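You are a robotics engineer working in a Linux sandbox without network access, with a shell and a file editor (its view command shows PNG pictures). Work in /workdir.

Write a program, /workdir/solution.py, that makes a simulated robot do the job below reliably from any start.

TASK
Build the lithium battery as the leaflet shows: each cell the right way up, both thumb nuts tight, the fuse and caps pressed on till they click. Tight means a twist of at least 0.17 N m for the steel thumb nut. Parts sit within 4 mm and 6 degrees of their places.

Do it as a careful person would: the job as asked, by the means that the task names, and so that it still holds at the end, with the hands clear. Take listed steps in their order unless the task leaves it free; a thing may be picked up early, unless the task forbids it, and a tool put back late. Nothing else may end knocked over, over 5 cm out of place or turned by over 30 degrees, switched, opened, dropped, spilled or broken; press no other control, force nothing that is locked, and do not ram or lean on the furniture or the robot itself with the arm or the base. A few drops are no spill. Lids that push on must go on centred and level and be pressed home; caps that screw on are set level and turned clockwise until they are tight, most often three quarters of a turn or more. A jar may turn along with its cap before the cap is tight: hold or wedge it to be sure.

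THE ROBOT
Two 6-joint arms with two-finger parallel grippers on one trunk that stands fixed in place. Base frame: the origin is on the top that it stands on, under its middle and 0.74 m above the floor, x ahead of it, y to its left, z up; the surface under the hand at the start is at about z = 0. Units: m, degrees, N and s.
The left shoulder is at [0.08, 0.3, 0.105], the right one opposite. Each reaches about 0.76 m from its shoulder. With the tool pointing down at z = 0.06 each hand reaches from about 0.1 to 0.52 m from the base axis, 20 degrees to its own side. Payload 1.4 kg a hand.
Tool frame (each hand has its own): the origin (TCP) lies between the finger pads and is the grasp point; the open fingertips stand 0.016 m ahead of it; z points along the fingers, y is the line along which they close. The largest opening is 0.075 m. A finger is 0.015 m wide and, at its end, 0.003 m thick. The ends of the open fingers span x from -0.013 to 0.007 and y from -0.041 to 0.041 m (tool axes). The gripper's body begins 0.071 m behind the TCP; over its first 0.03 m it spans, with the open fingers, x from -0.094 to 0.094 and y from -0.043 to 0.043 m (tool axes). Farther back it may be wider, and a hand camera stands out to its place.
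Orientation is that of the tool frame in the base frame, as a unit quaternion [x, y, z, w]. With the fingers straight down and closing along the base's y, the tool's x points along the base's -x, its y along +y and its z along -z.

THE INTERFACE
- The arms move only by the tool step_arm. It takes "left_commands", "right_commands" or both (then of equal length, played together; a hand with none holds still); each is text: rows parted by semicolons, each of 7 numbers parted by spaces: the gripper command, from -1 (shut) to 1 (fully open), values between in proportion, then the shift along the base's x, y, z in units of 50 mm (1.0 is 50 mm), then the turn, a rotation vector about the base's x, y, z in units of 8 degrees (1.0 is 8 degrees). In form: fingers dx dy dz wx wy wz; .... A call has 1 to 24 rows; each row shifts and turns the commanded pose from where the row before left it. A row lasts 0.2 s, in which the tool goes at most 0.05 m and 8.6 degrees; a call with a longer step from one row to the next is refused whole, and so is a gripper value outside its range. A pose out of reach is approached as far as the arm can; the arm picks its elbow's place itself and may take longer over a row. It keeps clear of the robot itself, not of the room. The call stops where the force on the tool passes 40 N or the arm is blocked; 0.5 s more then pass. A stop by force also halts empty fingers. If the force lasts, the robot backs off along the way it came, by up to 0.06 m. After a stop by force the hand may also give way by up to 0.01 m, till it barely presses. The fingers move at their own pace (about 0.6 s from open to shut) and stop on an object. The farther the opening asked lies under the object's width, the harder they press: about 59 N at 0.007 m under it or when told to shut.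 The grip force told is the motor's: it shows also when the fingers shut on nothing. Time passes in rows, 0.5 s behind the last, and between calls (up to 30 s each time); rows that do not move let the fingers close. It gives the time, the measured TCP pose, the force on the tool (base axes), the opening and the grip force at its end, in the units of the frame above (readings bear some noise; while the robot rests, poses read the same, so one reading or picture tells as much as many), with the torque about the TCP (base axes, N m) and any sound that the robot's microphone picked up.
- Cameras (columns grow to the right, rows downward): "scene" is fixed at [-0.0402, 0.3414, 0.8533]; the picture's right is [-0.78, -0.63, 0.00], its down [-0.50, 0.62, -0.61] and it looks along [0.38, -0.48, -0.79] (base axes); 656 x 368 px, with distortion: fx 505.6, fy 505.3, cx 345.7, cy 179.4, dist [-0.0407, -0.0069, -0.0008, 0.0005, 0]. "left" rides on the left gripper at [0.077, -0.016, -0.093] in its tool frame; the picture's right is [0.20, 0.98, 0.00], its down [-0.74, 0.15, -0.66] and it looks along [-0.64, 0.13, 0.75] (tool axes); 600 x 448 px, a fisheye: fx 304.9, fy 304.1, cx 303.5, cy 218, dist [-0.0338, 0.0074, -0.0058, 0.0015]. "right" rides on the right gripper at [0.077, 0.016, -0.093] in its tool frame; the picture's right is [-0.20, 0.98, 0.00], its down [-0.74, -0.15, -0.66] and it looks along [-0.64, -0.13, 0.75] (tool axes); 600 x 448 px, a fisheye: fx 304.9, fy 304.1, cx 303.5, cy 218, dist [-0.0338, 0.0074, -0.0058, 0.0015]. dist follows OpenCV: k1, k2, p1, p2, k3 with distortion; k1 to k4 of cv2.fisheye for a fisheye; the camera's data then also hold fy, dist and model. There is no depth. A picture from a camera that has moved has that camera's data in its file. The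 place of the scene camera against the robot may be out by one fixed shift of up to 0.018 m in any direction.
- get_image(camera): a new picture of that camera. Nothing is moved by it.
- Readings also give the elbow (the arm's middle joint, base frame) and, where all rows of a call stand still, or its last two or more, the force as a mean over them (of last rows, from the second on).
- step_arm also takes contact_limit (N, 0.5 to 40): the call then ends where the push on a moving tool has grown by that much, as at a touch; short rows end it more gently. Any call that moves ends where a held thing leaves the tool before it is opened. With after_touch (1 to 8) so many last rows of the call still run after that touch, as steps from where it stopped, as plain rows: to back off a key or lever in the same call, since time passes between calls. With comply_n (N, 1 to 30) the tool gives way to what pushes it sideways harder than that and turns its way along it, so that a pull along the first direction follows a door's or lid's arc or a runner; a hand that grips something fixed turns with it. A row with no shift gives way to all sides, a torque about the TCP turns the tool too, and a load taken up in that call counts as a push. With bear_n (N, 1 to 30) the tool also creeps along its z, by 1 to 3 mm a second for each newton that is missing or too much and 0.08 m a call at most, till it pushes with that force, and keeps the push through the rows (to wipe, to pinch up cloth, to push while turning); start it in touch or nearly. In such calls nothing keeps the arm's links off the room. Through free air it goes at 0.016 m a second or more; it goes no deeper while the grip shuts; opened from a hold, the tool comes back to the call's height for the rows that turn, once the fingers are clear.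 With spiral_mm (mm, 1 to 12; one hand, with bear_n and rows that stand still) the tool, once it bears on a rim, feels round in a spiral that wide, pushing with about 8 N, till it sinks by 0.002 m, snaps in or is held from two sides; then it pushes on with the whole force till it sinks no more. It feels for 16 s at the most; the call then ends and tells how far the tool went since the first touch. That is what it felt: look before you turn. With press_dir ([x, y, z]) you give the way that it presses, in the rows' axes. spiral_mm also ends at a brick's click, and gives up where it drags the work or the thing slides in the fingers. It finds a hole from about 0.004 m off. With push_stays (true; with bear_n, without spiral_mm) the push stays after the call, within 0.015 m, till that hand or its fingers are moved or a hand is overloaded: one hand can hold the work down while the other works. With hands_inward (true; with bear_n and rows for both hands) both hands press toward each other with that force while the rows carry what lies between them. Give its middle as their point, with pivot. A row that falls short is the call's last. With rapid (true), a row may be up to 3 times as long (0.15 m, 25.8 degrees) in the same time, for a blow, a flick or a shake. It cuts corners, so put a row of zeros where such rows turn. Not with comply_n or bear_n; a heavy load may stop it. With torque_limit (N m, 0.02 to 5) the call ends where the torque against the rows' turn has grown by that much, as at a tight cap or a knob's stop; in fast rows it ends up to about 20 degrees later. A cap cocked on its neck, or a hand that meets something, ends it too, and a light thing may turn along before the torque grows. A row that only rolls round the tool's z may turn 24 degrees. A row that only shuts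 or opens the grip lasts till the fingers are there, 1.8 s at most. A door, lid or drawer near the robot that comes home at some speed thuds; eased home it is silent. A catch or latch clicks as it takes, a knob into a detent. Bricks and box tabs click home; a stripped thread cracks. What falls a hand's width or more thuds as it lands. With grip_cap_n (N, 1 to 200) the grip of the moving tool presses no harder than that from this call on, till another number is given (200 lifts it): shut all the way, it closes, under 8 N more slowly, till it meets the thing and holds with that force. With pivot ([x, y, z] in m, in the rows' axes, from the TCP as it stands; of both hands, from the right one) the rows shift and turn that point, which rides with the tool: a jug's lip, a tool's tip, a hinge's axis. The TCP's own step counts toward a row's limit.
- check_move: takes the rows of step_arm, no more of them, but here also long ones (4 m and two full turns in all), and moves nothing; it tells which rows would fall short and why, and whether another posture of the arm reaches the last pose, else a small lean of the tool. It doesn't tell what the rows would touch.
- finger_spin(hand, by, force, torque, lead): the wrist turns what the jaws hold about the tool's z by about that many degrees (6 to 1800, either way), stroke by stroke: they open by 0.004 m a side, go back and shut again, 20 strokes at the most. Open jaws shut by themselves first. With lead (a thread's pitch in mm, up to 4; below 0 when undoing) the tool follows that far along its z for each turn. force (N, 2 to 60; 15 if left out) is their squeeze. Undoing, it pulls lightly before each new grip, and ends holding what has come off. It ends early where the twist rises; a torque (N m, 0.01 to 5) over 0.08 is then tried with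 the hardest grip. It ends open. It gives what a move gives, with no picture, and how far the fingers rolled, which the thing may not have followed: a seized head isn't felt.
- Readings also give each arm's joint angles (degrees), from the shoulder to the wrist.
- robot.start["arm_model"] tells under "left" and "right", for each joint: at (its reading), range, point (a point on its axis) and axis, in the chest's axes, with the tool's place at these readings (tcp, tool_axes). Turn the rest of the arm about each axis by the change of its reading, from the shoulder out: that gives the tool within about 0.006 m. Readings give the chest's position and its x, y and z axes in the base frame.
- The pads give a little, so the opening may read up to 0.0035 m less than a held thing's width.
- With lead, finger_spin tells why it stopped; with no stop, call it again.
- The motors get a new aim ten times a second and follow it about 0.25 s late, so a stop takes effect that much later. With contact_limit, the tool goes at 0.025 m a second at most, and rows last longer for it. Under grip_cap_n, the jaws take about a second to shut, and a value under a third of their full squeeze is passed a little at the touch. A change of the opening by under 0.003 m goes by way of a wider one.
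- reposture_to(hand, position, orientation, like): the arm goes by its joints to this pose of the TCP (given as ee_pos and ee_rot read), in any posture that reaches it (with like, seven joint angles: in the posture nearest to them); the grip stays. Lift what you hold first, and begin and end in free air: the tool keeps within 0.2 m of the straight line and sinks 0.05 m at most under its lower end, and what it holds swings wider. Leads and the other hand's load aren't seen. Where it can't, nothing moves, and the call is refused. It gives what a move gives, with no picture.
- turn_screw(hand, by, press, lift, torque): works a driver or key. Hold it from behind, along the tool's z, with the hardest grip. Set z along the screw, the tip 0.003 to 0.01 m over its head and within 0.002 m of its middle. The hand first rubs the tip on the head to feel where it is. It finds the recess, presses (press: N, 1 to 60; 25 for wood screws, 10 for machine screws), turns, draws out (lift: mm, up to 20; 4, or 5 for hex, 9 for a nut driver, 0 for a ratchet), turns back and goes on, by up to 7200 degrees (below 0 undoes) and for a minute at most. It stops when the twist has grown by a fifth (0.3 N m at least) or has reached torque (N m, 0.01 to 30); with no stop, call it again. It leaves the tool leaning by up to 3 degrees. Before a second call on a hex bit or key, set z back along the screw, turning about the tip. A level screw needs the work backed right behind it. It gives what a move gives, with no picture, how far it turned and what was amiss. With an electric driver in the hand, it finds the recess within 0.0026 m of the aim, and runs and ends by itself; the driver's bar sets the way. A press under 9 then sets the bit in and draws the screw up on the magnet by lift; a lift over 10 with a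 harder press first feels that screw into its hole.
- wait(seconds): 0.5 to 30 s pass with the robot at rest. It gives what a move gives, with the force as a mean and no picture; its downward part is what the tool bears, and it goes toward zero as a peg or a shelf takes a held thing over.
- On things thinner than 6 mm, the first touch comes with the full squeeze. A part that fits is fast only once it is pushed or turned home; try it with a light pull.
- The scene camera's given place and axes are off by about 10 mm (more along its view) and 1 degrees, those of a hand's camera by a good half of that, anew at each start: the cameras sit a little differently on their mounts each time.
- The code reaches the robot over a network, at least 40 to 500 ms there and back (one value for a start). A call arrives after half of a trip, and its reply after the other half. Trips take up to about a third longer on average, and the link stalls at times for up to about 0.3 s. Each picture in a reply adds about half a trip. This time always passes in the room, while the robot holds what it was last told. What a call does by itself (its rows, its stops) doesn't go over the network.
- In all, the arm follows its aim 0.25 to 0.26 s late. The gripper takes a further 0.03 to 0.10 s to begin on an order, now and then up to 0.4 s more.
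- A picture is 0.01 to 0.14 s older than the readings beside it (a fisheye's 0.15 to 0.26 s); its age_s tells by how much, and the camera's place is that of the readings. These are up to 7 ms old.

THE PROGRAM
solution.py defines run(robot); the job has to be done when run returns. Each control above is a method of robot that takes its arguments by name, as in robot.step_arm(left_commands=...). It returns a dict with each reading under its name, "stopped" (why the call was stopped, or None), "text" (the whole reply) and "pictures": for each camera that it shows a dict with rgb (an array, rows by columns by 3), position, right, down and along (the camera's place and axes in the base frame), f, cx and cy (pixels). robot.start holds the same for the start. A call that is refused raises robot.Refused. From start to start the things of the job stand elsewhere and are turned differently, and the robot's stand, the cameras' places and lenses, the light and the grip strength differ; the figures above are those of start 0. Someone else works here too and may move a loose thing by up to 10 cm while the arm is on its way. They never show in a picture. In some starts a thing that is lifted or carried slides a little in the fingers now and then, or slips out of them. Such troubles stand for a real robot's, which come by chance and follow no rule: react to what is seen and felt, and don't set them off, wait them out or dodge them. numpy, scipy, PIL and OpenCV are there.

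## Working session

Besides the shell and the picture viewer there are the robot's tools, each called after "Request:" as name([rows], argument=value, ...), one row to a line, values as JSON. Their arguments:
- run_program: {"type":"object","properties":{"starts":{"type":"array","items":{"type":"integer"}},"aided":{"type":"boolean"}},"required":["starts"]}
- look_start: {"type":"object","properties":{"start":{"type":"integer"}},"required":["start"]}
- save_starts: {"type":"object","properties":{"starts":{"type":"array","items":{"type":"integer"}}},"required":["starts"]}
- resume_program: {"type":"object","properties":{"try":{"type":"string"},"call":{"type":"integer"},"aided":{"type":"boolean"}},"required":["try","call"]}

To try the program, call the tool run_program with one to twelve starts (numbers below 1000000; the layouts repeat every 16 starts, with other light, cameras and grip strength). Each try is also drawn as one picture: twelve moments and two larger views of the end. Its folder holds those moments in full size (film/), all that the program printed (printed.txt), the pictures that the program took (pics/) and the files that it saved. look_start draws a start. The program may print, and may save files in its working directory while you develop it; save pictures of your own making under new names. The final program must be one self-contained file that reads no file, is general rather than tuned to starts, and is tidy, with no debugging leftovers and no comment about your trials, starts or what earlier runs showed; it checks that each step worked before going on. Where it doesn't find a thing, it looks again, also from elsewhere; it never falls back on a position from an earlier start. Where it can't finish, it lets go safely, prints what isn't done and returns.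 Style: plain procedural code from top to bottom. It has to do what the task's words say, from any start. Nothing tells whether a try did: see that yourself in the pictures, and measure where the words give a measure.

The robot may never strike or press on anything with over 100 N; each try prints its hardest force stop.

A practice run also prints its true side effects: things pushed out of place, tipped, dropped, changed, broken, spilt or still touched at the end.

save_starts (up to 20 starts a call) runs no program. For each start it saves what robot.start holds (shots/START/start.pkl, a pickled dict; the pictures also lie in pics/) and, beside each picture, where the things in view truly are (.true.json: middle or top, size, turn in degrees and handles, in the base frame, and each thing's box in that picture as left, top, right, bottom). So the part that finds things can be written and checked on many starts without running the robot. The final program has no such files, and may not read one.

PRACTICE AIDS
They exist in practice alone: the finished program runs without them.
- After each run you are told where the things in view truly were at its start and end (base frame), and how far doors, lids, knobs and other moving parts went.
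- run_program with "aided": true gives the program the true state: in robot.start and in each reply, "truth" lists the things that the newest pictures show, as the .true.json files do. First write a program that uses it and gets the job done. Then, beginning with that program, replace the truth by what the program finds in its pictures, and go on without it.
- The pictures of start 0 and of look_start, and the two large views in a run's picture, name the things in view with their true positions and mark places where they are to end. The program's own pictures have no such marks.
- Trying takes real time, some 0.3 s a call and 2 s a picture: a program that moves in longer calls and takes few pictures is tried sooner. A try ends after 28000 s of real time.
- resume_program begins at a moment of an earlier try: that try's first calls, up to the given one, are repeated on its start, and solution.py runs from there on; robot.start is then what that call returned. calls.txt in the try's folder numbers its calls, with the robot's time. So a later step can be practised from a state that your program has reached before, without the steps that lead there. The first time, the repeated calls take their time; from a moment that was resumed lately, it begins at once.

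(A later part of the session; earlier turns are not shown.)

```bash
cd /workdir; cat src/4_calib.py src/6_motion.py src/7_plan.py
```

```text
# ---------------------------------------------------------------- calibration

LANDMARKS = ('holder', 'frame', 'cover')
ERROR_SPREAD = np.array([1.5, 1.5, 2, 2.5, 2.5, 2.5, 0.7, 0.7]) * DEG
MOUNT_SPREAD = np.array([5, 5, 5, 0.4 * DEG, 0.4 * DEG, 0.4 * DEG])
LOOSE = np.array([20, 20, 20, 4 * DEG, 4 * DEG, 10 * DEG])


def fit_mount(view):
    """Where the camera sits on the hand, from the open fingers' outline; None if that isn't seen."""
    camera, given = view['tool'] @ view['mount'], GIVEN_MOUNT[view['arm']]
    starts = [camera @ inv(given) @ at(*shift) for shift in itertools.product((-9, -3, 3, 9), repeat=3)]
    tool, support, _ = max((fit(view, 'fingers', start, MOUNT_SPREAD) for start in starts), key=lambda found: found[1])
    tool, support, _ = fit(view, 'fingers', camera @ inv(given) @ at(*(given @ inv(camera) @ tool)[:3, 3]), MOUNT_SPREAD, (), (4, 2, 1.5))
    return inv(tool) @ camera if support > 0.58 else None


def sight_landmarks(view, earlier):
    """The poses of the big parts as the camera sees them, whatever the errors of the arm."""
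    sightings = {}
    for kind in LANDMARKS:
        known = [other['tool'] @ other['mount'] @ other['sightings'][kind] for other in earlier if kind in other['sightings']]
        area = around(known[-1], 60) if known else BENCH
        starts = [pose @ at(yaw=yaw) for pose in guesses([view], kind, area, 3) for yaw in (0, np.pi)[:1 + (kind == 'cover')]]
        fits = [fit(view, kind, start, LOOSE, (), (14, 10, 7, 4, 2.5, 1.5)) for start in starts]
        pose, support, count = max(fits, key=lambda found: found[1], default=(None, 0, 0))
        if support > 0.55 and count > 0.4 * len(EDGES[kind]) and colour_match(view, kind, pose)[0] > 0.6:
            sightings[kind] = inv(view['tool'] @ view['mount']) @ pose
    return sightings


def like(pose, model, period):
    """Of the poses in which a part looks the same, the one that is turned most like the model."""
    off = yaw_of(inv(pose) @ model)
    return pose @ at(yaw=period * round(off / period) if period else off)


def calibrate(views):
    """Fits the joints' errors and the cameras' mounts so that all views agree on the big parts."""
    marks = {}
    for view in views:
        for kind, seen in view['sightings'].items():
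            pose = view['tool'] @ view['mount'] @ seen
            marks.setdefault(kind, [pose[0, 3], pose[1, 3], yaw_of(pose)])

    def misfits(values):
        for arm, own in zip(SIDE, values[:28].reshape(2, 14)):
            ARMS[arm].update(errors=own[:8] * ERROR_SPREAD, mount=GIVEN_MOUNT[arm] @ twist(own[8:] * MOUNT_SPREAD))
        places = dict(zip(marks, np.reshape(list(marks.values()), (-1, 3)) + values[28:].reshape(-1, 3) * [1, 1, DEG]))
        rows = []
        for view in views:
            view.update(tool=tool_at(view['arm'], view['joints']), mount=ARMS[view['arm']]['mount'])
            if view['fitted mount'] is not None:
                rows.append(untwist(view['mount'] @ inv(view['fitted mount'])) / [0.5, 0.5, 0.5, 0.01, 0.01, 0.01])
            for kind, seen in view['sightings'].items():
                x, y, yaw = places[kind]
                pose = like(view['tool'] @ view['mount'] @ seen, at(x, y, 0, yaw), PERIOD[kind])
                rows.append(untwist(at(yaw=-yaw) @ at(-x, -y) @ pose) / [1, 1, 1, 0.006, 0.006, 0.005])
        rows = np.ravel(rows)
        return np.concatenate([values[:28], rows / (1 + (rows / 3) ** 2) ** 0.25])

    return misfits(least_squares(misfits, np.zeros(28 + 3 * len(marks)), max_nfev=8).x)


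# ---------------------------------------------------------------- moving an arm
# Friction lets each joint trail its command by a play, to the side it last came from (its heading).
# A joint that is to turn back is therefore first commanded across its play.

PLAY = np.array([0.18, 0.45, 0.4, 0.3, 0.3, 0.28]) * DEG
AT_REST = 0.15 * DEG
SWING = np.array([0.35, 0.55, 0.5, 0.5, 0.5, 0.45]) * DEG
STIFFNESS = np.array([80, 80, 80, 10, 10, 10]) * 1000.0
TREMBLE = (1, -1, 1, -0.8, 0.6, -0.4, 0)
HEARD = []


def listen(reply):
    HEARD.extend(line for line in reply['text'].splitlines() if line.startswith('heard'))
    return reply


def note(reply):
    """Takes in the readings of a reply and its sounds."""
    listen(reply)
    for arm, state in ARMS.items():
        given = at(*np.multiply(reply[arm + '_ee_pos'], 1000))
        given[:3, :3] = Rotation.from_quat(reply[arm + '_ee_rot']).as_matrix()
        state.update(joints=inverse(arm, given), opening=1000 * reply[arm + '_gripper_width'])
    return reply


def tool_of(arm):
    return tool_at(arm, ARMS[arm]['joints'])


def send(robot, arm, aims, touching=False, **options):
    """Commands the joints through a list of aims, with the fingers as they are told to be.

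    In free air the last command is reckoned from the readings; in touch it is remembered.
    """
    state = ARMS[arm]
    poses = [forward(arm, joints) for joints in [state['aim'], *aims]]
    rows = []
    for before, after in zip(poses, poses[1:]):
        step = np.concatenate([(after - before)[:3, 3] / 50, untwist(after @ inv(before))[3:] / (8 * DEG)])
        count = int(max(norm(step[:3]) / 0.9, norm(step[3:]))) + 1
        rows += [' '.join(f'{value:.5f}' for value in [2 * state['told opening'] / OPEN - 1, *step / count])] * count
    for first in range(0, len(rows), 24):
        reply = note(robot.step_arm(**{arm + '_commands': ';'.join(rows[first:first + 24])}, **options))
        if reply['stopped']:
            state['heading'], touching = np.zeros(6), False
            break
    state['aim'] = aims[-1] if touching else state['joints'] + PLAY * state['heading']
    return reply


def follow(robot, arm, path, **options):
    """Moves through a list of joint readings in one go."""
    state = ARMS[arm]
    last, aims = state['joints'], []
    for joints in path:
        moves = np.abs(joints - last) > AT_REST
        state['heading'] = np.where(moves, np.sign(joints - last), state['heading'])
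        last = np.where(moves, joints, last)
        aims.append(joints + PLAY * state['heading'])
    return send(robot, arm, aims, **options)


def quiet_swing(arm, joints):
    """Directions in which all joints can swing together while the fingertips move least."""
    tip = forward(arm, joints) @ at(z=20)
    shifts = np.array([(forward(arm, joints + swing) @ at(z=20) - tip)[:3, 3] for swing in np.diag(SWING)])
    signs = np.array(list(itertools.product((1,), *[(1, -1)] * 5)))
    return signs[norm(signs @ shifts, axis=1).argmin()]


def nudge(robot, arm, goal, push=0, **options):
    """Makes a small move exactly: a dying tremble of all joints keeps them from sticking short of it."""
    state = ARMS[arm]
    joints = joints_for(arm, goal)
    if state['heading'].any() or state['swing'] is None:
        state['swing'] = SWING * quiet_swing(arm, joints)
    state['heading'] = np.zeros(6)
    return send(robot, arm, [joints + push + share * state['swing'] for share in TREMBLE], **options)


def push_for(arm, point, force, torque=(0, 0, 0)):
    """How far beyond their places the soft joints are commanded to bear on a point with this force and torque."""
    joints = ARMS[arm]['joints']
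    tool = tool_at(arm, joints)
    moves = [tool_at(arm, joints + 1e-4 * unit) @ inv(tool) for unit in np.eye(6)]
    return np.array([(carry(move, point) - point) @ force + untwist(move)[3:] @ torque for move in moves]) / 1e-4 / STIFFNESS


def work_down(robot, arm, start, end, point, force, radius=0.0):
    """Lowers a held part with trembling joints and a growing push, circling so that it finds an opening close by.

    Where the arm is stiff it pushes harder, so that the part can follow the push for some millimetres.
    """
    swing = SWING * quiet_swing(arm, joints_for(arm, end))
    push, aims = push_for(arm, point, [0, 0, -force]), []
    give = push @ (push * STIFFNESS) / force
    push *= np.clip(7 / give, 1, 2.2)
    for index, tremble in enumerate([1, -1] * 10 + [0.8, -0.6, 0.4, 0]):
        size = radius * np.clip(min((index - 3) / 6, (21 - index) / 4), 0, 1)
        circle = at(*point) @ at(size * np.cos(0.9 * index), size * np.sin(0.9 * index), 0, size * np.sin(1.5 * index) / 200) @ at(*-point)
        pose = circle @ start @ twist(untwist(inv(start) @ end) * min(1, index / 6))
        aims.append(joints_for(arm, pose) + push * min(1, index / 19) ** 2 + tremble * swing)
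    ARMS[arm]['heading'] = np.zeros(6)
    return send(robot, arm, aims, touching=True)


def miss(pose, goal):
    """How far a pose is from its goal in mm; height and turn count less."""
    turned = untwist(inv(goal) @ pose)[3:]
    return norm(np.concatenate([(pose - goal)[:3, 3] * [1, 1, 0.5], 0.5 * turned / DEG]))


def settle(robot, arm, goal, tolerance=0.8):
    """Nudges the tool onto a pose close by. Returns whether it got there."""
    for _ in range(6):
        if miss(tool_of(arm), goal) < tolerance:
            return True
        nudge(robot, arm, goal)
    return miss(tool_of(arm), goal) < tolerance


def straight(start, goal, step=15):
    """Poses on the straight way from one pose to another, without the first."""
    change = untwist(inv(start) @ goal)
    count = int(max(norm(change[:3]) / step, norm(change[3:]) / (5 * DEG))) + 1
    return [start @ twist(change * (index + 1) / count) for index in range(count)]


def slide(robot, arm, goal, step=15, **options):
    return follow(robot, arm, [joints_for(arm, pose) for pose in straight(tool_of(arm), goal, step)], **options)


def set_fingers(robot, arm, opening, **options):
    ARMS[arm]['told opening'] = opening
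    return send(robot, arm, [ARMS[arm]['aim']] * 3, touching=True, **options)


# ---------------------------------------------------------------- room to move

CRUISE = 138
# Points on the mast and on the arms' feet and shoulders.
POSTS = np.vstack([outline(disc(x, y, 42 if y and z < 70 else 55, 0, 0), z)[:, :3]
                   for x, y, top in ((0, 0, 400), (60, 300, 150), (60, -300, 150)) for z in range(0, top, 10)])
# For each arm, the space that the other one takes while it is parked.
OTHER_ARM = {'left': prism_faces(block(130, -330, 500, 210, 170, 700)), 'right': prism_faces(block(130, 350, 500, 210, 170, 700))}
BODY_CORNERS = np.vstack([corners(prism, z) for prism in (PALM, CAMERA, WRIST_BODY) for z in prism[5:7]])


def obstacles(*left_out):
    """Points on everything that stands on the bench."""
    return np.vstack([POSTS] + [carry(part['pose'], SKINS[part['kind']][0]) for part in PARTS
                                if not any(part is other for other in left_out)])


def extremes(tool, opening, load=None):
    """The corners of the hand and of its load, which is a kind of part with its pose in the hand."""
    tips = [(x, side * (opening / 2 + thick), z) for z, *ends, thick in FINGER[:3] for x in ends for side in (-1, 1)]
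    held = [carry(load[1], corners(prism, z)) for prism in SHAPES[load[0]] for z in prism[5:7]] if load else []
    return carry(tool, np.vstack([tips, BODY_CORNERS, *held]))


def distance(solids, points):
    """About how far the nearest point lies outside the solids."""
    return min((points @ planes[:, :3].T + planes[:, 3]).max(axis=1).min(initial=99) for planes in solids) if solids else 99


def clearance(arm, tool, opening, points, load=None):
    """The least distance, up to 15 mm, from the elbow, the hand and its load to these points and to the room."""
    outer = extremes(tool, opening, load)
    near = points[np.all((points > outer.min(axis=0) - 15) & (points < outer.max(axis=0) + 15), axis=1)]
    solids = hand_solids(tool, opening) + (solids_of(load[0], tool @ load[1]) if load else [])
    swing, shoulder, *_, roll = inverse(arm, tool)
    elbow = foot(arm) + [0, np.sin(swing) * (20 + UPPER_ARM * np.sin(shoulder)) - 50, 200]
    motor = carry(tool @ at(-CRANK, 0, -HAND, -roll), [[-108, -32, 0], [-108, 32, 0]])
    return min(15, distance(solids, near), distance([*ROOM.values(), OTHER_ARM[arm]], np.vstack([outer, elbow, motor])),
               carry(tool, BODY_CORNERS)[:, 2].min())


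def leaned(arm, pose):
    """The pose with the fingers leaning outward just so far that the arm reaches it; None if it can't."""
    out = pose[:2, 3] - foot(arm)[:2]
    axis = np.array([out[1], -out[0], 0]) / norm(out)
    for angle in np.arange(0, 51, 2.5) * DEG:
        tilted = pose.copy()
        tilted[:3, :3] = turn(*axis * angle)[:3, :3] @ pose[:3, :3]
        if leeway(joints_for(arm, tilted)) > 3 * DEG:
            return tilted
    return None


def column(arm, pose, opening, load=None):
    """Poses straight up from this one until the hand and its load are above all parts."""
    poses = [pose]
    while poses[-1] is not None and extremes(poses[-1], opening, load)[:, 2].min() < CRUISE:
        poses.append(leaned(arm, at(z=15 * len(poses)) @ pose))
    return None if poses[-1] is None else poses


def sweep(stops):
    """Joint readings on the way through a list of them, without the first."""
    return [joints for start, end in zip(stops, stops[1:])
            for joints in np.linspace(start, end, int(np.abs(end - start).max() / (4 * DEG)) + 2)[1:]]


def routes(arm, goal, opening, load):
    """Ways to a pose, the plainest first: straight; up, across and down; the same with the arm drawn in."""
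    start = tool_of(arm)
    if miss(start, goal) < 60:
        yield [joints_for(arm, pose) for pose in straight(start, goal)]
    up, down = ([joints_for(arm, pose) for pose in column(arm, end, opening, load) or [end]] for end in (start, goal))
    for radius, height in ((None, None), (280, 230), (220, 280)):
        stops = [up[-1], down[-1]]
        if radius:
            hub = joints_for(arm, leaned(arm, at(*foot(arm)[:2], height) @ at(x=radius) @ DOWN))
            swing = np.clip((up[-1][0] + down[-1][0]) / 2, *sorted([-15 * DEG * SIDE[arm], -60 * DEG * SIDE[arm]]))
            stops[1:1] = [np.r_[turned, hub[1:5], end[5]] for turned, end in (
                (up[-1][0], up[-1]), (swing, up[-1]), (swing, down[-1]), (down[-1][0], down[-1]))]
        yield up[1:] + up[-1:] + sweep(stops) + down[::-1]


def travel(robot, arm, goal):
    """Brings the tool to a pose in free air, clear of everything. Returns whether it got there."""
    if goal is None:
        return False
    held = ARMS[arm]['held']
    load, points = held and (held['kind'], held['in hand']), obstacles(held)
    opening = max(ARMS[arm]['opening'], ARMS[arm]['told opening'])
    wanted = min(9, *(clearance(arm, end, opening, points, load) - 1 for end in (tool_of(arm), goal)))
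    tried = []
    for path in routes(arm, goal, opening, load):
        tried.append((min(clearance(arm, tool_at(arm, joints), opening, points, load) for joints in path), path))
        if tried[-1][0] >= wanted:
            break
    room, path = max(tried, key=lambda entry: entry[0])
    return room > min(0, wanted) and not follow(robot, arm, path + path[-1:])['stopped']


# ---------------------------------------------------------------- choosing a grasp
# A grip is (x, y, turns, width, height of the fingertips, top of what they hold, cost).

QUARTERS, ALL_ROUND = np.arange(4) * np.pi / 2, np.arange(24) * np.pi / 12
ALONG_Y, ALONG_X = QUARTERS[::2], QUARTERS[1::2]
GRIPS = {
    'plus cell': [(0, 0, [0], 32, 46, 70, 0), (0, 0, [0], 32, 56, 70, 0.3)],
    'frame': [(x, 0, ALONG_X, 12, 1.5, 9, 0) for x in (-36, 36)] + [(0, y, ALONG_Y, 15.8, 1.5, 9, 0.1) for y in (-40, 40)],
    'red link': [(0, -12, ALL_ROUND, 14, 12, 25, 0)],
    'wide link': [(0, 0, ALONG_Y, 16, 6.5, 17, 0), (0, 0, ALONG_X, 28, 6.5, 17, 0.1)],
    'cover': [(0, 24, ALONG_Y, 12, 18, 31, 0), (0, 24, ALONG_X, 52, 18, 31, 0.6)],
    'nut': [(0, 0, [0], 23.6, 4.5, 17, 0)],
    'fuse': [(0, 0, ALONG_Y, 17, 14, 27, 0), (0, 0, ALONG_X, 22, 14, 27, 0)],
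    'red cap': [(0, 0, [0], 21, 4, 18, 0)],
}
GRIPS.update({'minus cell': GRIPS['plus cell'], 'black link': GRIPS['red link'], 'black cap': GRIPS['red cap']})
TILTS = np.array([0, 8, -10, 16, -20, 24, -28, 32, 40]) * DEG
PICK_ROOM, RELEASE_ROOM = 13, 6
GOOD = 1.15
# What has gone wrong is avoided from then on: each entry is a kind of part, an arm and a grasp.
FAILED = []


def grasps_of(kind):
    """Ways to hold a part: the tool's pose in the part's frame, the width held and a cost."""
    for (x, y, turns, width, tips, top, cost), tilt in itertools.product(GRIPS[kind], TILTS):
        half = (top - tips) / 2
        for yaw in turns:
            tool = at(x, y, tips + half * np.cos(tilt) + 7 * np.sin(abs(tilt)), yaw) @ turn(y=-tilt) @ DOWN @ at(z=half - 16)
            if distance(hand_solids(tool, width + RELEASE_ROOM), SKINS[kind][0]) > 1:
                yield tool, width, cost + tilt ** 2 * 2


def alike(kind, pose):
    """The poses in which a part looks as in this one."""
    return [pose @ at(yaw=yaw) for yaw in (np.arange(0, 6.2, PERIOD[kind]) if PERIOD[kind] else ALL_ROUND)]


def access(arm, kind, pose, grasp, opening, plumb, points, solids):
    """The cost of holding a part in this pose and of the way up from there; inf where it can't be done.

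    The first stretch of that way, of the length plumb, is made without leaning.
    """
    tool, load = pose @ grasp, (kind, inv(grasp))
    slack = min(leeway(joints_for(arm, at(z=height) @ tool)) for height in (-3, plumb)) / DEG
    if slack < 3:
        return np.inf
    room = clearance(arm, tool, opening, points)
    poses = column(arm, tool, opening, load) if room > 1 else None
    if poses is None:
        return np.inf
    for above in poses[1:]:
        room = min(room, clearance(arm, above, opening, points, load if above[2, 3] > tool[2, 3] + plumb else None))
        if room < 1:
            return np.inf
    unseen = hidden(solids, (tool @ GIVEN_MOUNT[arm])[:3, 3], carry(tool, [[0, 0, 8]]), 0)[0]
    return 2 / min(room, 8) + 2 / min(slack, 12) + 0.3 * unseen


def plan(part, goals, plumb):
    """The best way to bring a part into one of the goal poses, or None."""
    kind, others, best = part['kind'], (obstacles(part), solids_but(part)), {'cost': np.inf}
    for (grasp, width, cost), arm in itertools.product(sorted(grasps_of(kind), key=lambda entry: entry[2]), SIDE):
        if cost + 0.83 > best['cost']:
            break
        cost += 0.6 * sum(entry[:2] == (kind, arm) and np.allclose(entry[2], grasp) for entry in FAILED)
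        picks = [(access(arm, kind, pose, grasp, width + PICK_ROOM, 20, *others), pose) for pose in alike(kind, part['pose'])]
        pick_cost, start = min(picks, key=lambda entry: entry[0])
        if cost + pick_cost + 0.41 < best['cost']:
            places = [(access(arm, kind, pose, grasp, width + RELEASE_ROOM, plumb, *others), pose)
                      for goal in goals for pose in alike(kind, goal)]
            place_cost, end = min(places, key=lambda entry: entry[0])
            if cost + pick_cost + place_cost < best['cost']:
                best = {'cost': cost + pick_cost + place_cost, 'arm': arm, 'grasp': grasp, 'width': width, 'start': start, 'end': end}
    return best if best['cost'] < np.inf else None


def free_places(part, yaws):
    """Clear places on the bench for this part: between the arms, before the right one and before the left one."""
    points = obstacles(part)
    grid = level_grid(np.arange(140, 440, 20), np.arange(-440, 300, 20), 0).reshape(-1, 3)
    for ideal, yaw in itertools.product(((240, 0, 0), (300, -230, 0), (300, 200, 0)), yaws):
        for spot in sorted(grid, key=lambda spot: norm(spot - ideal))[:120]:
            pose = at(*spot, yaw)
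            if (distance(solids_of(part['kind'], pose), points) > 32
                    and distance(ROOM.values(), carry(pose, SKINS[part['kind']][0])) > 40):
                yield pose
                break


def plan_relay(part, goals, plumb):
    """The way to a place on the bench from which a part is taken better, with the cost of the harder leg; or None."""
    best, stand = {'cost': np.inf}, part['pose']
    yaws = [yaw_of(goals[0]) + turned * DEG for turned in (0, -60, 60)] if PERIOD[part['kind']] else [0]
    for pose in list(free_places(part, yaws)):
        part['pose'] = pose
        second = plan(part, goals, plumb)
        part['pose'] = stand
        first = second and second['cost'] < best['cost'] and plan(part, [pose], 10)
        if first and max(second['cost'], first['cost'] - 0.6) < best['cost']:
            best = {**first, 'cost': max(second['cost'], first['cost'] - 0.6)}
        if best['cost'] < GOOD:
            break
    return best if best['cost'] < np.inf else None
```

```bash
cd /workdir; cat src/8_survey.py src/90_track.py
```

```text
# ---------------------------------------------------------------- looking round

GROUPS = (('cover', 'frame'), ('plus cell', 'minus cell'), ('wide link', 'red link', 'black link'),
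          ('fuse', 'red cap', 'nut', 'black cap'))
# Where to look from: (x, y from the holder, yaw in degrees).
STATIONS = {'right': ((330, 0, 0), (340, -140, -25), (200, -160, -25), (300, 30, -60), (330, -20, 70), (340, 140, 35),
                      (210, 190, 20), (160, 40, 0)),
            'left': ((330, 330, 0), (170, 300, -10), (340, 170, -30), (220, 120, -60), (300, 40, -20))}


def look(robot, arm):
    return make_view(arm, listen(robot.get_image(camera=arm))['pictures'][arm], ARMS[arm]['opening'])


def over(arm, x, y, yaw, height=178):
    """A pose for looking down, or None where the arm can't take one."""
    pose = leaned(arm, at(x, y, height, yaw) @ DOWN)
    return pose if pose is not None and -pose[2, 2] > np.cos(38 * DEG) and norm([x, y] - foot(arm)[:2]) > 150 else None


def park(robot, arm):
    """Draws an arm back to its own side."""
    pose = over(arm, 235, 300 * SIDE[arm] + (70 if arm == 'left' else -10), 0, 200)
    return miss(tool_of(arm), pose) < 30 or travel(robot, arm, pose)


def take_turn(robot, arm):
    """Makes room for an arm."""
    return park(robot, 'left' if arm == 'right' else 'right')


def survey_view(robot, arm, x, y, yaw, views):
    """Looks from one place, if the arm gets there, and adds the view."""
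    pose = over(arm, x, y, yaw)
    if pose is None or not take_turn(robot, arm) or not travel(robot, arm, pose):
        return
    view = look(robot, arm)
    mounts = [other['fitted mount'] for other in views if other['arm'] == arm and other['fitted mount'] is not None]
    view['fitted mount'] = fit_mount(view) if len(mounts) < 3 else None
    if view['fitted mount'] is not None and not mounts:
        ARMS[arm]['mount'] = view['mount'] = view['fitted mount']
    view['sightings'] = sight_landmarks(view, views)
    views.append(view)


def survey(robot):
    """Calibrates both arms on the big parts and finds all parts. Returns whether none is missing."""
    views = []
    for x, y, yaw in ((260, -210, 0), (300, -90, 20), (300, -310, -10), (220, 0, 30), (360, -180, 45)):
        survey_view(robot, 'right', x, y, yaw * DEG, views)
        if views and 'holder' in views[-1]['sightings']:
            break
    else:
        return False
    middle = (views[-1]['tool'] @ views[-1]['mount'] @ views[-1]['sightings']['holder'])[1, 3]
    for dx, dy, dyaw in ((0, 0, 0), (-40, 50, 20), (30, 25, -15)):
        for arm, stations in STATIONS.items():
            for x, y, yaw in stations:
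                survey_view(robot, arm, x + dx, middle + y + dy, (yaw + dyaw) * DEG, views)
            calibrate(views)
        PARTS.clear()
        find_parts(views, ['holder'], BENCH)
        if PARTS:
            holder = part_of('holder')
            find_parts(views, GROUPS[0], around(holder['pose'], 400))
            BARE_BENCH[:] = map_room(views)
            for kinds in GROUPS[1:]:
                find_parts(views, kinds, BARE_BENCH)
            votes = marks_shown(views, holder['pose']) - marks_shown(views, holder['pose'] @ at(yaw=np.pi))
            holder.update(pose=holder['pose'] @ at(yaw=0 if votes > 0 else np.pi), seat=at())
            if len(PARTS) == sum(NEEDED.values()) and abs(votes) > 1:
                return True
    return False


def begin(robot):
    PARTS.clear()
    ROOM.clear()
    for arm in SIDE:
        ARMS[arm] = {'errors': np.zeros(8), 'mount': GIVEN_MOUNT[arm], 'wood': np.array([0.25, 0.16, 0.075]),
                     'heading': np.zeros(6), 'swing': None, 'told opening': OPEN, 'held': None}
    note(robot.start)
    for state in ARMS.values():
        state['aim'] = state['joints']



# ---------------------------------------------------------------- keeping track of the parts

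# How far a part may be from where it is believed to be: on the bench, in its seat, in the fingers, or as seen from
# an arm that is pushed aside.
NEAR = np.array([5, 5, 2, 0.15 * DEG, 0.15 * DEG, 4 * DEG])
SEATED = np.array([0.3, 0.3, 0.03, 0.01 * DEG, 0.01 * DEG, 0.3 * DEG])
GRIPPED = np.array([0.3, 0.3, 0.3, 0.1 * DEG, 0.4 * DEG, 0.5 * DEG])
SLIPPED = np.array([3, 0.3, 3, 0.3 * DEG, 6 * DEG, 3 * DEG])
SHAKEN = np.array([5, 5, 5, 0.3 * DEG, 0.3 * DEG, 0.5 * DEG])
REACHES = (10, 7, 4, 2.5, 1.5)
IN_SIGHT = 110


def is_small(part):
    """Whether a part is too small for its size in a picture to tell how far away it is."""
    return part['kind'] in ('nut', 'fuse', 'red cap', 'black cap')


def riding(part, borne):
    return [(other['kind'], inv(part['pose']) @ other['pose']) for other in borne]


def sight(view, part, spread, axes=None, reaches=REACHES, borne=()):
    """Fits a part, with any parts borne by it, near where it is believed to be.

    Returns its pose, the share of the edges that are found there, and the number of edges in sight.
    """
    others = solids_but(part, *borne)
    fits = [fit(view, part['kind'], part['pose'], spread, others, reaches[first:], axes, riding(part, borne))
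            for first in range(0, len(reaches) - 1, 2)]
    return max(fits, key=lambda found: found[1] * found[2])


def seated():
    return [part for part in PARTS if part['seat'] is not None]


def top_of_stack():
    """The uppermost of the big parts that are built in."""
    return next(part for part in map(part_of, LANDMARKS[::-1]) if part['seat'] is not None)


def move_stack(top, pose):
    base = pose @ inv(top['seat'])
    for part in seated():
        part['pose'] = base @ part['seat']


def stack_parts():
    """The top of the battery and, while that is the holder, the cells in it."""
    top = top_of_stack()
    return [top] + [part for part in seated() if part is not top and top['kind'] == 'holder']


def stack_in_sight(view, tool):
    """How many of the battery's edges the camera would see past its load with the tool in this pose."""
    top, *cells = stack_parts()
    held = ARMS[view['arm']]['held']
    others = solids_but(top, held, *cells) + (solids_of(held['kind'], tool @ held['in hand']) if held else [])
    return len(visible_edges({**view, 'tool': tool}, top['kind'], top['pose'], others, riding(top, cells)))


def sight_stack(view):
    """Measures where the battery stands, by its top; it may have been moved. Returns whether it is seen."""
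    top, *cells = stack_parts()
    last, sideways = top['pose'], (view['tool'] @ view['mount'])[:3, :2]

    def starts():
        yield [last], 0.55
        yield [at(*sideways @ shift) @ last for shift in itertools.product((-6, 0, 6), repeat=2)], 0.42
        yield [like(pose, last, np.pi) for pose in guesses([view], top['kind'], around(last, 130), 4, last[2, 3])], 0.55

    for poses, least in starts():
        fits = [(last, 0, 0)]
        for pose in poses:
            move_stack(top, pose)
            fits.append(sight(view, top, SHAKEN if apart(pose, last) < 10 else LOOSE, view['tool'], (20, 14, *REACHES), cells))
        pose, support, _ = max(fits, key=lambda found: found[1] * (found[2] > 60))
        move_stack(top, pose if support > least else last)
        if support > least:
            return True
    return False


def holds(arm):
    """Whether the fingers still have their load between them."""
    return ARMS[arm]['held'] is not None and ARMS[arm]['opening'] > 4


def edges_of(view, part, pose):
    """The visible edges of a part in this pose, their pixels and their normals."""
    edges = visible_edges(view, part['kind'], pose, solids_but(part))
    return (edges, *in_pixels(view, pose, edges))


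def learn_load(view, part, pose):
    """Notes how a part sits in the fingers, and just where the picture shows its edges."""
    edges, pixels, normals = edges_of(view, part, pose)
    offsets, clear = nearest_edges(view, pixels, normals, 2.5)
    marks = [values[clear > 0.5] for values in (edges, pixels + offsets[:, None] * normals, normals)]
    part.update({'pose': pose, 'in hand': inv(view['tool']) @ pose, 'marks': marks})


def slid_pose(view, part):
    """The pose that fits best of all those into which a part can slide or swivel between the fingers."""
    axes, others = view['tool'] @ turn(y=-np.arcsin(view['tool'][2, 0])), solids_but(part)
    spread, pitches = (SLIPPED * [1, 1, 1, 1, 0.1, 0.3], [0]) if is_small(part) else (SLIPPED, [0, -14, 14, -28, 28])
    starts = [axes @ twist([x, 0, z, 0, pitch * DEG, 0]) @ inv(axes) @ part['pose']
              for x, z, pitch in itertools.product((0, -6, 6, -12, 12), (0, 6), pitches) if abs(x * pitch) < 100]
    for reaches in ((10, 7, 4), (4, 2.5, 1.5)):
        fits = [fit(view, part['kind'], start, spread, others, reaches, axes) for start in starts]
        starts = [pose for pose, _, _ in sorted(fits, key=lambda found: (0.3 - found[1]) * found[2])[:4]]
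    return starts[0]


def telling(view, pose, rival, edges, pixels, normals):
    """How well the picture shows those of a pose's edges that the rival pose would put elsewhere."""
    shifts = project(view, carry(rival, edges[:, :3])) - project(view, carry(pose, edges[:, :3]))
    moved = np.abs((shifts * normals).sum(axis=1)) > 1.5
    return found_edges(*nearest_edges(view, pixels, normals, 1.5))[moved].mean() if moved.sum() > 5 else np.nan


def sight_load(view, fresh=False):
    """Measures how the held part sits in the fingers, if it is freshly taken or has slid. Returns whether it is there."""
    part = ARMS[view['arm']]['held']
    if not holds(view['arm']):
        return False
    old = part['pose'] = view['tool'] @ part['in hand']
    if fresh:
        old = sight(view, part, GRIPPED, view['tool'])[0]
        learn_load(view, part, old)
        marks = edges_of(view, part, old)
    else:
        bare = ~hidden(solids_but(part), eye_of(view), carry(old, part['marks'][0][:, :3]), 0.8)
        marks = [values[bare] for values in part['marks']]
        if bare.sum() < 10 or found_edges(*nearest_edges(view, *marks[1:], 1.5)).mean() > 0.7:
            return True
    new = slid_pose(view, part)
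    before, after = telling(view, old, new, *marks), telling(view, new, old, *edges_of(view, part, new))
    jump = norm(project(view, carry(new, marks[0][:, :3])) - project(view, carry(old, marks[0][:, :3])), axis=1)
    if before < 0.33 and after > before + 0.3 and (fresh or jump.mean() > 2.2):
        learn_load(view, part, new)
        part['gauged'] = False
    return True


def sight_loose(view, part):
    """Measures where a part stands on the bench. Returns whether it is there."""
    part['pose'] = at(z=(0 if upright(part['pose']) else LYING[2, 3]) - part['pose'][2, 3]) @ level(part['pose'])
    pose, support, _ = sight(view, part, NEAR * [1, 1, 0.15 if is_small(part) else 1, 1, 1, 1], at(*part['pose'][:3, 3]))
    there = support * np.sqrt(colour_match(view, part['kind'], pose, solids_but(part))[0]) > SURE
    if there:
        part['pose'] = level(pose)
    return there


def in_view(view, part):
    return colour_match(view, part['kind'], part['pose'], solids_but(part))[1] > 0.5


def spot(view, part):
    """Measures where a loose part stands, or finds it close by if it has been moved. Returns whether it is seen."""
    if sight_loose(view, part):
        return True
    found = candidates([view], part['kind'], around(part['pose'], 120), 4, [other for other in PARTS if other is not part])
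    if found and found[0][1] > VERY_SURE:
        part['pose'] = level(found[0][0])
    return bool(found) and found[0][1] > VERY_SURE


def review(view, target):
    """Measures anew what stands round a part that is to be taken."""
    for part in PARTS:
        if part['seat'] is None and part is not target and apart(part['pose'], target['pose']) < 150 and in_view(view, part):
            spot(view, part)
    if apart(top_of_stack()['pose'], target['pose']) < 220 and stack_in_sight(view, view['tool']) > 2 * IN_SIGHT:
        sight_stack(view)
```

```bash
cd /workdir; cat src/91_handle.py src/92_nuts.py
```

```text
# ---------------------------------------------------------------- taking and setting down

def lift(robot, arm, height):
    goal = leaned(arm, at(z=height) @ tool_of(arm))
    if goal is not None:
        slide(robot, arm, goal)


def rise(robot, arm):
    """Draws the hand and its load straight up until they are above all parts."""
    held = ARMS[arm]['held']
    poses = column(arm, tool_of(arm), ARMS[arm]['opening'], held and (held['kind'], held['in hand']))
    if poses is None:
        lift(robot, arm, 40)
    else:
        follow(robot, arm, [joints_for(arm, pose) for pose in poses + poses[-1:]])


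def reach_for(robot, part, way):
    """Brings the open fingers round a part, and forgets the part if it isn't there. Returns whether they are round it."""
    arm, grasp, opening = way['arm'], way['grasp'], way['width'] + PICK_ROOM
    part['pose'], ARMS[arm]['told opening'] = way['start'], opening
    if not take_turn(robot, arm) or not travel(robot, arm, column(arm, part['pose'] @ grasp, opening)[-1]):
        return False
    seen = False
    for height in (32, 4, 0):
        view, before = look(robot, arm), part['pose']
        if height == 32:
            review(view, part)
        if in_view(view, part):
            seen = spot(view, part)
            if not seen:
                forget(part)
                return False
        goal = at(z=height) @ part['pose'] @ grasp
        if (apart(before, part['pose']) > 15 or leeway(joints_for(arm, part['pose'] @ grasp)) < 0
                or clearance(arm, part['pose'] @ grasp, opening, obstacles(part)) < 0):
            return False
        if height and not travel(robot, arm, leaned(arm, goal) if height > 20 else goal):
            return False
    return seen and (settle(robot, arm, goal, 1.0) or miss(tool_of(arm), goal) < 2.5)


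def pick(robot, part, way):
    """Takes a part as planned. Returns whether it is in the hand."""
    arm, grasp = way['arm'], way['grasp']
    if not reach_for(robot, part, way):
        return False
    off = untwist(inv(tool_of(arm)) @ part['pose'] @ grasp)
    set_fingers(robot, arm, 0)
    part.update({'in hand': twist(off * [1, 0, 1, 0, 1, 0]) @ inv(grasp), 'width': way['width']})
    if abs(ARMS[arm]['opening'] + 1.2 - way['width']) > 3.5:
        set_fingers(robot, arm, way['width'] + PICK_ROOM)
        return False
    ARMS[arm]['held'] = part
    rise(robot, arm)
    if not holds(arm):
        ARMS[arm]['held'] = None
        return False
    return sight_load(look(robot, arm), fresh=True)


def let_go(robot, arm, room):
    """Takes the push off the held part, opens the fingers a little and draws them up."""
    nudge(robot, arm, tool_of(arm), touching=True)
    set_fingers(robot, arm, min(OPEN, ARMS[arm]['opening'] + 1 + room))
    ARMS[arm]['held'] = None
    lift(robot, arm, 35)


def set_down(robot, arm, pose):
    """Stands the held part on the bench. Returns whether it is seen to stand there."""
    part = ARMS[arm]['held']
    for height in (30, 6):
        if not travel(robot, arm, leaned(arm, at(z=height) @ pose @ inv(part['in hand']))) or not sight_load(look(robot, arm)):
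            return False
    goal = pose @ inv(part['in hand'])
    work_down(robot, arm, at(z=5) @ goal, at(z=-2) @ goal, pose[:3, 3], 3)
    part['pose'] = tool_of(arm) @ part['in hand']
    let_go(robot, arm, PICK_ROOM)
    return sight_loose(look(robot, arm), part)


# ---------------------------------------------------------------- putting a part into its seat

# For each kind: what it sits on, how far above its seat it first meets that, the push (N) that it enters with,
# the radius in which it can slide about on the rim, and how far off it may land and still go in.
FITS = {'plus cell': ('holder', 20, 5.5, 1.5, 2), 'frame': ('holder', 37, 4, 1.5, 2.5), 'red link': ('frame', 9, 3.5, 1.5, 1.7),
        'cover': ('holder', 15, 4, 1.5, 2.5), 'nut': ('holder', 7.3, 3, 1, 1.7), 'fuse': ('cover', 8, 11, 0.6, 1.3),
        'red cap': ('red link', 12.7, 7, 0, 1.2), 'black cap': ('black link', 12.7, 7, 0, 1.2)}
FITS.update({'minus cell': FITS['plus cell'], 'black link': FITS['red link'], 'wide link': FITS['red link']})
# How high over its seat a part is clear of the battery; the hollow cover comes down over the rods before it meets them.
CLEAR = {kind: entry[1] for kind, entry in FITS.items()} | {'cover': 28}
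CLICKING = ('fuse', 'red cap', 'black cap')
COVER_TOP = SHAPES['cover'][0][6]


def glance(robot, arm, view):
    """Moves the load aside to see the battery that it hides. Returns whether the battery is seen."""
    held, points = ARMS[arm]['held'], obstacles(ARMS[arm]['held'])
    for radius in (50, 75, 110):
        poses = [leaned(arm, at(*carry(turn(z=yaw), [radius, 0, 3])) @ view['tool']) for yaw in ALL_ROUND[::2]]
        poses = [pose for pose in poses if pose is not None
                 and clearance(arm, pose, view['opening'], points, (held['kind'], held['in hand'])) > 6]
        count, pose = max(((stack_in_sight(view, pose), pose) for pose in poses), key=lambda entry: entry[0], default=(0, None))
        if count > IN_SIGHT and travel(robot, arm, pose):
            view = look(robot, arm)
            return sight_load(view) and sight_stack(view)
    return False


def watch(robot, arm, anchor, insist=False):
    """Looks at the held part and, unless it hides that, at what it goes onto. Returns whether all is as it should be."""
    view = look(robot, arm)
    if not sight_load(view):
        return False
    if stack_in_sight(view, view['tool']) < IN_SIGHT:
        return not insist or glance(robot, arm, view)
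    if not sight_stack(view):
        return False
    top = top_of_stack()
    if anchor is not top:
        pose, support, count = sight(view, anchor, SEATED, reaches=REACHES[-3:])
        if support > 0.45 and count > 20:
            anchor.update(pose=pose, seat=top['seat'] @ inv(top['pose']) @ pose)
    return True


def tool_over(part, anchor, seat, height, aside=(0, 0)):
    """The tool's pose that holds the part so high over its seat, and so far aside."""
    return anchor['pose'] @ seat @ at(*aside, height) @ inv(part['in hand'])


def off_seat(part, anchor, seat):
    return untwist(inv(anchor['pose'] @ seat) @ part['pose'])


def height_over(part, anchor, seat):
    """How high the part's highest corner stands over its place in the seat."""
    return carry(inv(anchor['pose'] @ seat) @ part['pose'], 0.9 * corners(SHAPES[part['kind']][0], 0))[:, 2].max()


def gauge(robot, arm, goal):
    """Stands a small part on the cover for a moment, which shows just how far from the camera it is held."""
    part, cover = ARMS[arm]['held'], part_of('cover')
    points, load = obstacles(part), (part['kind'], part['in hand'])
    spots = carry(cover['pose'], level_grid(np.arange(-84, 85, 7), np.arange(-35, 36, 7), COVER_TOP).reshape(-1, 3))
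    for spot in sorted(spots, key=lambda spot: norm(spot - goal[:3, 3])):
        tool = at(*spot - goal[:3, 3]) @ goal @ inv(part['in hand'])
        if all(leeway(joints_for(arm, at(z=height) @ tool)) > DEG and clearance(arm, at(z=height) @ tool, part['width'], points, load) > 6
               for height in (7, 16, 25)) and travel(robot, arm, at(z=7) @ tool):
            break
    else:
        return True
    work_down(robot, arm, at(z=5) @ tool, tool, spot, 3.5)
    view = look(robot, arm)
    if not sight_load(view) or not sight_stack(view):
        return False
    ray = carry(part['pose'], [0, 0, 12]) - eye_of(view)
    shift = ray * (COVER_TOP - (inv(cover['pose']) @ part['pose'])[2, 3]) / ray[2]
    if norm(shift) < 8:
        part['in hand'] = inv(view['tool']) @ at(*shift) @ part['pose']
    slide(robot, arm, at(z=25) @ tool)
    return True


def approach(robot, arm, anchor, seat):
    """Brings the held part close over its seat. Returns whether it got there."""
    part = ARMS[arm]['held']
    above = column(arm, tool_over(part, anchor, seat, 0), ARMS[arm]['opening'], (part['kind'], part['in hand']))
    if above is None or not travel(robot, arm, above[-1]) or not watch(robot, arm, anchor):
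        return False
    if is_small(part) and not gauge(robot, arm, anchor['pose'] @ seat):
        return False
    hover = CLEAR[part['kind']] + 10
    if not travel(robot, arm, leaned(arm, tool_over(part, anchor, seat, hover))) or not watch(robot, arm, anchor, insist=True):
        return False
    return miss(tool_of(arm), tool_over(part, anchor, seat, hover)) < 15 or travel(robot, arm, leaned(arm, tool_over(part, anchor, seat, hover)))


def next_aim(misses, catch):
    """Where the mouth most likely is, against where it is seen to be, after these touchdowns have missed it."""
    grid = level_grid(*[np.arange(-6, 6.1, 0.5)] * 2, 0)[..., :2]
    odds = np.exp(-norm(grid, axis=-1) / 1.5)
    for missed in misses:
        odds *= 1 - 0.85 * np.exp(-(norm(grid - missed, axis=-1) / catch) ** 4)
    return grid.reshape(-1, 2)[cv2.GaussianBlur(odds, (0, 0), catch).argmax()]


def enter(robot, arm, anchor, seat):
    """Feels the held part into the mouth of its seat, trying round about if need be. Returns whether it is in."""
    part, misses = ARMS[arm]['held'], []
    _, mouth, force, radius, catch = FITS[part['kind']]
    for _ in range(10):
        aside = next_aim(misses, catch)
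        if not misses:
            slide(robot, arm, tool_over(part, anchor, seat, mouth + 5), 7)
        for _ in range(4):
            nudge(robot, arm, tool_over(part, anchor, seat, mouth + 3, aside))
            if not watch(robot, arm, anchor):
                return False
            off = off_seat(part, anchor, seat) - [*aside, mouth + 3, 0, 0, 0]
            if norm(off[:2]) < 0.6 * catch and abs(off[2]) < 2 and norm(off[3:]) < 1.2 * DEG:
                break
        work_down(robot, arm, tool_over(part, anchor, seat, mouth + 2, aside), tool_over(part, anchor, seat, mouth - 1, aside),
                  part['pose'][:3, 3], force, radius)
        if not watch(robot, arm, anchor):
            return False
        landed = off_seat(part, anchor, seat)[:2]
        if height_over(part, anchor, seat) < mouth - 2.5 and norm(landed) < (4.5 if is_small(part) else 8):
            return True
        misses.append(aside if radius > 0.8 else landed)
        if norm(landed) > 4:
            slide(robot, arm, at(z=mouth + 3 - off_seat(part, anchor, seat)[2]) @ tool_of(arm))
    return False


def push_home(robot, arm, anchor, seat):
    """Works the part down into its seat, until it clicks if it is of that kind. Returns whether it is there."""
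    part = ARMS[arm]['held']
    clicks = part['kind'] in CLICKING
    for force in (14, 19, 26) if clicks else (4, 6, 9):
        start = tool_over(part, anchor, seat, max(0, off_seat(part, anchor, seat)[2] - 2))
        work_down(robot, arm, start, tool_over(part, anchor, seat, 0), part['pose'][:3, 3], force)
        if not watch(robot, arm, anchor):
            return False
        if height_over(part, anchor, seat) < 3.5 and (not clicks or any('snap' in sound for sound in HEARD)):
            return True
    return height_over(part, anchor, seat) < 1.3


def sits(view, part):
    """Whether a part is seen in its seat."""
    if not sight_stack(view):
        return False
    if part is top_of_stack():
        return abs(part_of('holder')['pose'][2, 3]) < 5 and part['pose'][2, 2] > np.cos(2.5 * DEG)
    pose, support, _ = sight(view, part, SEATED * [1, 1, 30, 1, 1, 1])
    return support > 0.33 and norm(untwist(inv(part['pose']) @ pose)[:3]) < 6


def leave(robot, arm, anchor, seat):
    """Lets go of the part in its seat and looks at it, if need be twice. Returns whether it is seen there."""
    part = ARMS[arm]['held']
    part.update(seat=anchor['seat'] @ seat, pose=anchor['pose'] @ seat)
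    let_go(robot, arm, RELEASE_ROOM)
    if sits(look(robot, arm), part):
        return True
    return travel(robot, arm, over(arm, *part['pose'][:2, 3], yaw_of(tool_of(arm) @ DOWN), 190)) and sits(look(robot, arm), part)


# ---------------------------------------------------------------- turning the thumb nuts
# Angles here count clockwise, seen from above.

# The light grip (N) slips on the nut before it can do harm. The twists (N m) are as read, with the wrist's friction.
LIGHT_GRIP, HARD_GRIP = 24, 200
SNUG, TIGHT = 0.17, 0.35
CLEAR_OF_NUT, TURN = 34, 2 * np.pi


def nut_pose(nut):
    """A nut halfway down its thread, where the fingers stay while it turns."""
    return level(nut['pose']) @ at(z=-2.5)


def plan_strokes(nut):
    """The arm, the grasp and the first and last angle of the longest stroke about the nut's rod; or None."""
    points, pose, best = obstacles(nut), nut_pose(nut), (20 * DEG, None)
    angles = np.arange(48) * 7.5 * DEG
    for (grasp, _, cost), arm in itertools.product(grasps_of('nut'), SIDE):
        tools = [pose @ at(yaw=-angle) @ grasp for angle in angles]
        free = [min(leeway(joints_for(arm, at(z=z) @ tool)) for z in (0, 6)) > 3 * DEG
                and clearance(arm, tool, CLEAR_OF_NUT, points) > 3 for tool in tools]
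        count, first = max((np.argmin(np.append(np.roll(free, -first), False)), first) for first in range(48))
        if angles[count - 1] * (count > 0) - cost > best[0]:
            best = angles[count - 1] - cost, {'arm': arm, 'grasp': grasp, 'first': angles[first], 'last': angles[first] + angles[count - 1]}
    return best[1]


def on_nut(nut, strokes, angle):
    return nut_pose(nut) @ at(yaw=-angle) @ strokes['grasp']


def angle_of(nut, strokes):
    """The angle at which the tool stands."""
    middle = (strokes['first'] + strokes['last']) / 2
    return middle - yaw_of(tool_of(strokes['arm']) @ inv(on_nut(nut, strokes, middle)))


def swing_to(robot, nut, strokes, angle, step=7.5 * DEG, **options):
    """Turns the tool about the rod."""
    start = angle_of(nut, strokes)
    angles = np.append(np.linspace(start, angle, int(abs(angle - start) / step) + 2)[1:], angle)
    return follow(robot, strokes['arm'], [joints_for(strokes['arm'], on_nut(nut, strokes, angle)) for angle in angles], **options)


def go_to_nut(robot, nut):
    """Puts open fingers round a nut on its rod. Returns the plan of the strokes, or None."""
    strokes = plan_strokes(nut)
    if strokes is None or not take_turn(robot, strokes['arm']):
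        return None
    arm, middle = strokes['arm'], (strokes['first'] + strokes['last']) / 2
    ARMS[arm]['told opening'] = CLEAR_OF_NUT + 4
    for height in (30, 0):
        pose = leaned(arm, at(z=height) @ on_nut(nut, strokes, middle)) if height else on_nut(nut, strokes, middle)
        if pose is None or not travel(robot, arm, pose) or not sight_stack(look(robot, arm)):
            return None
    return strokes


def grip_nut(robot, nut, strokes, angle, force):
    """Opens the fingers, turns them to an angle and shuts them again. Returns whether they hold the nut."""
    arm = strokes['arm']
    if ARMS[arm]['told opening'] < CLEAR_OF_NUT:
        set_fingers(robot, arm, CLEAR_OF_NUT)
    swing_to(robot, nut, strokes, angle)
    set_fingers(robot, arm, 0, grip_cap_n=force)
    return abs(ARMS[arm]['opening'] - 23) < 3


def run_nut(robot, nut, strokes, amount):
    """Runs a nut down by so much, or back if that is below zero. Returns whether it became snug on the way; None if it is missed."""
    start, end = (strokes['first'], strokes['last'])[::int(np.sign(amount))]
    while abs(amount) > DEG:
        if not grip_nut(robot, nut, strokes, start, LIGHT_GRIP if amount > 0 else HARD_GRIP):
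            return None
        stroke = min(amount, end - start, key=abs)
        reply = swing_to(robot, nut, strokes, start + stroke, touching=True)
        if amount > 0 and (reply['stopped'] or reply[strokes['arm'] + '_wrist_torque'][2] > SNUG):
            return True
        amount -= stroke
    return False


def tighten(robot, nut, strokes):
    """Turns a snug nut on in small steps until the twist is there twice running. Returns whether it is."""
    for _ in range(int(3 * TURN / (strokes['last'] - strokes['first']))):
        if not grip_nut(robot, nut, strokes, strokes['first'], HARD_GRIP):
            return False
        felt = 0
        for angle in np.arange(strokes['first'] + 5 * DEG, strokes['last'], 9 * DEG):
            before, felt = felt, swing_to(robot, nut, strokes, angle, 3 * DEG, touching=True)[strokes['arm'] + '_wrist_torque'][2]
            if min(before, felt) > TIGHT:
                return True
    return False


def leave_nut(robot, strokes):
    nudge(robot, strokes['arm'], tool_of(strokes['arm']), touching=True)
    set_fingers(robot, strokes['arm'], CLEAR_OF_NUT, grip_cap_n=HARD_GRIP)
    rise(robot, strokes['arm'])


def fasten(robot, first, second):
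    """Tightens both nuts. Returns whether both are tight.

    The rods stand outside the cells, so one nut alone would tip the cover like a see-saw. The first nut therefore
    stops short of the cover, and the second is eased again before the first comes down.
    """
    for nut, amounts, finish in ((first, [4.2], False), (second, [9, -0.55], False), (first, [5], True), (second, [], True)):
        strokes = go_to_nut(robot, nut)
        if strokes is None:
            return False
        done = all(run_nut(robot, nut, strokes, amount * TURN) is not None for amount in amounts)
        done = done and (not finish or tighten(robot, nut, strokes))
        leave_nut(robot, strokes)
        if not done:
            return False
    return True
```

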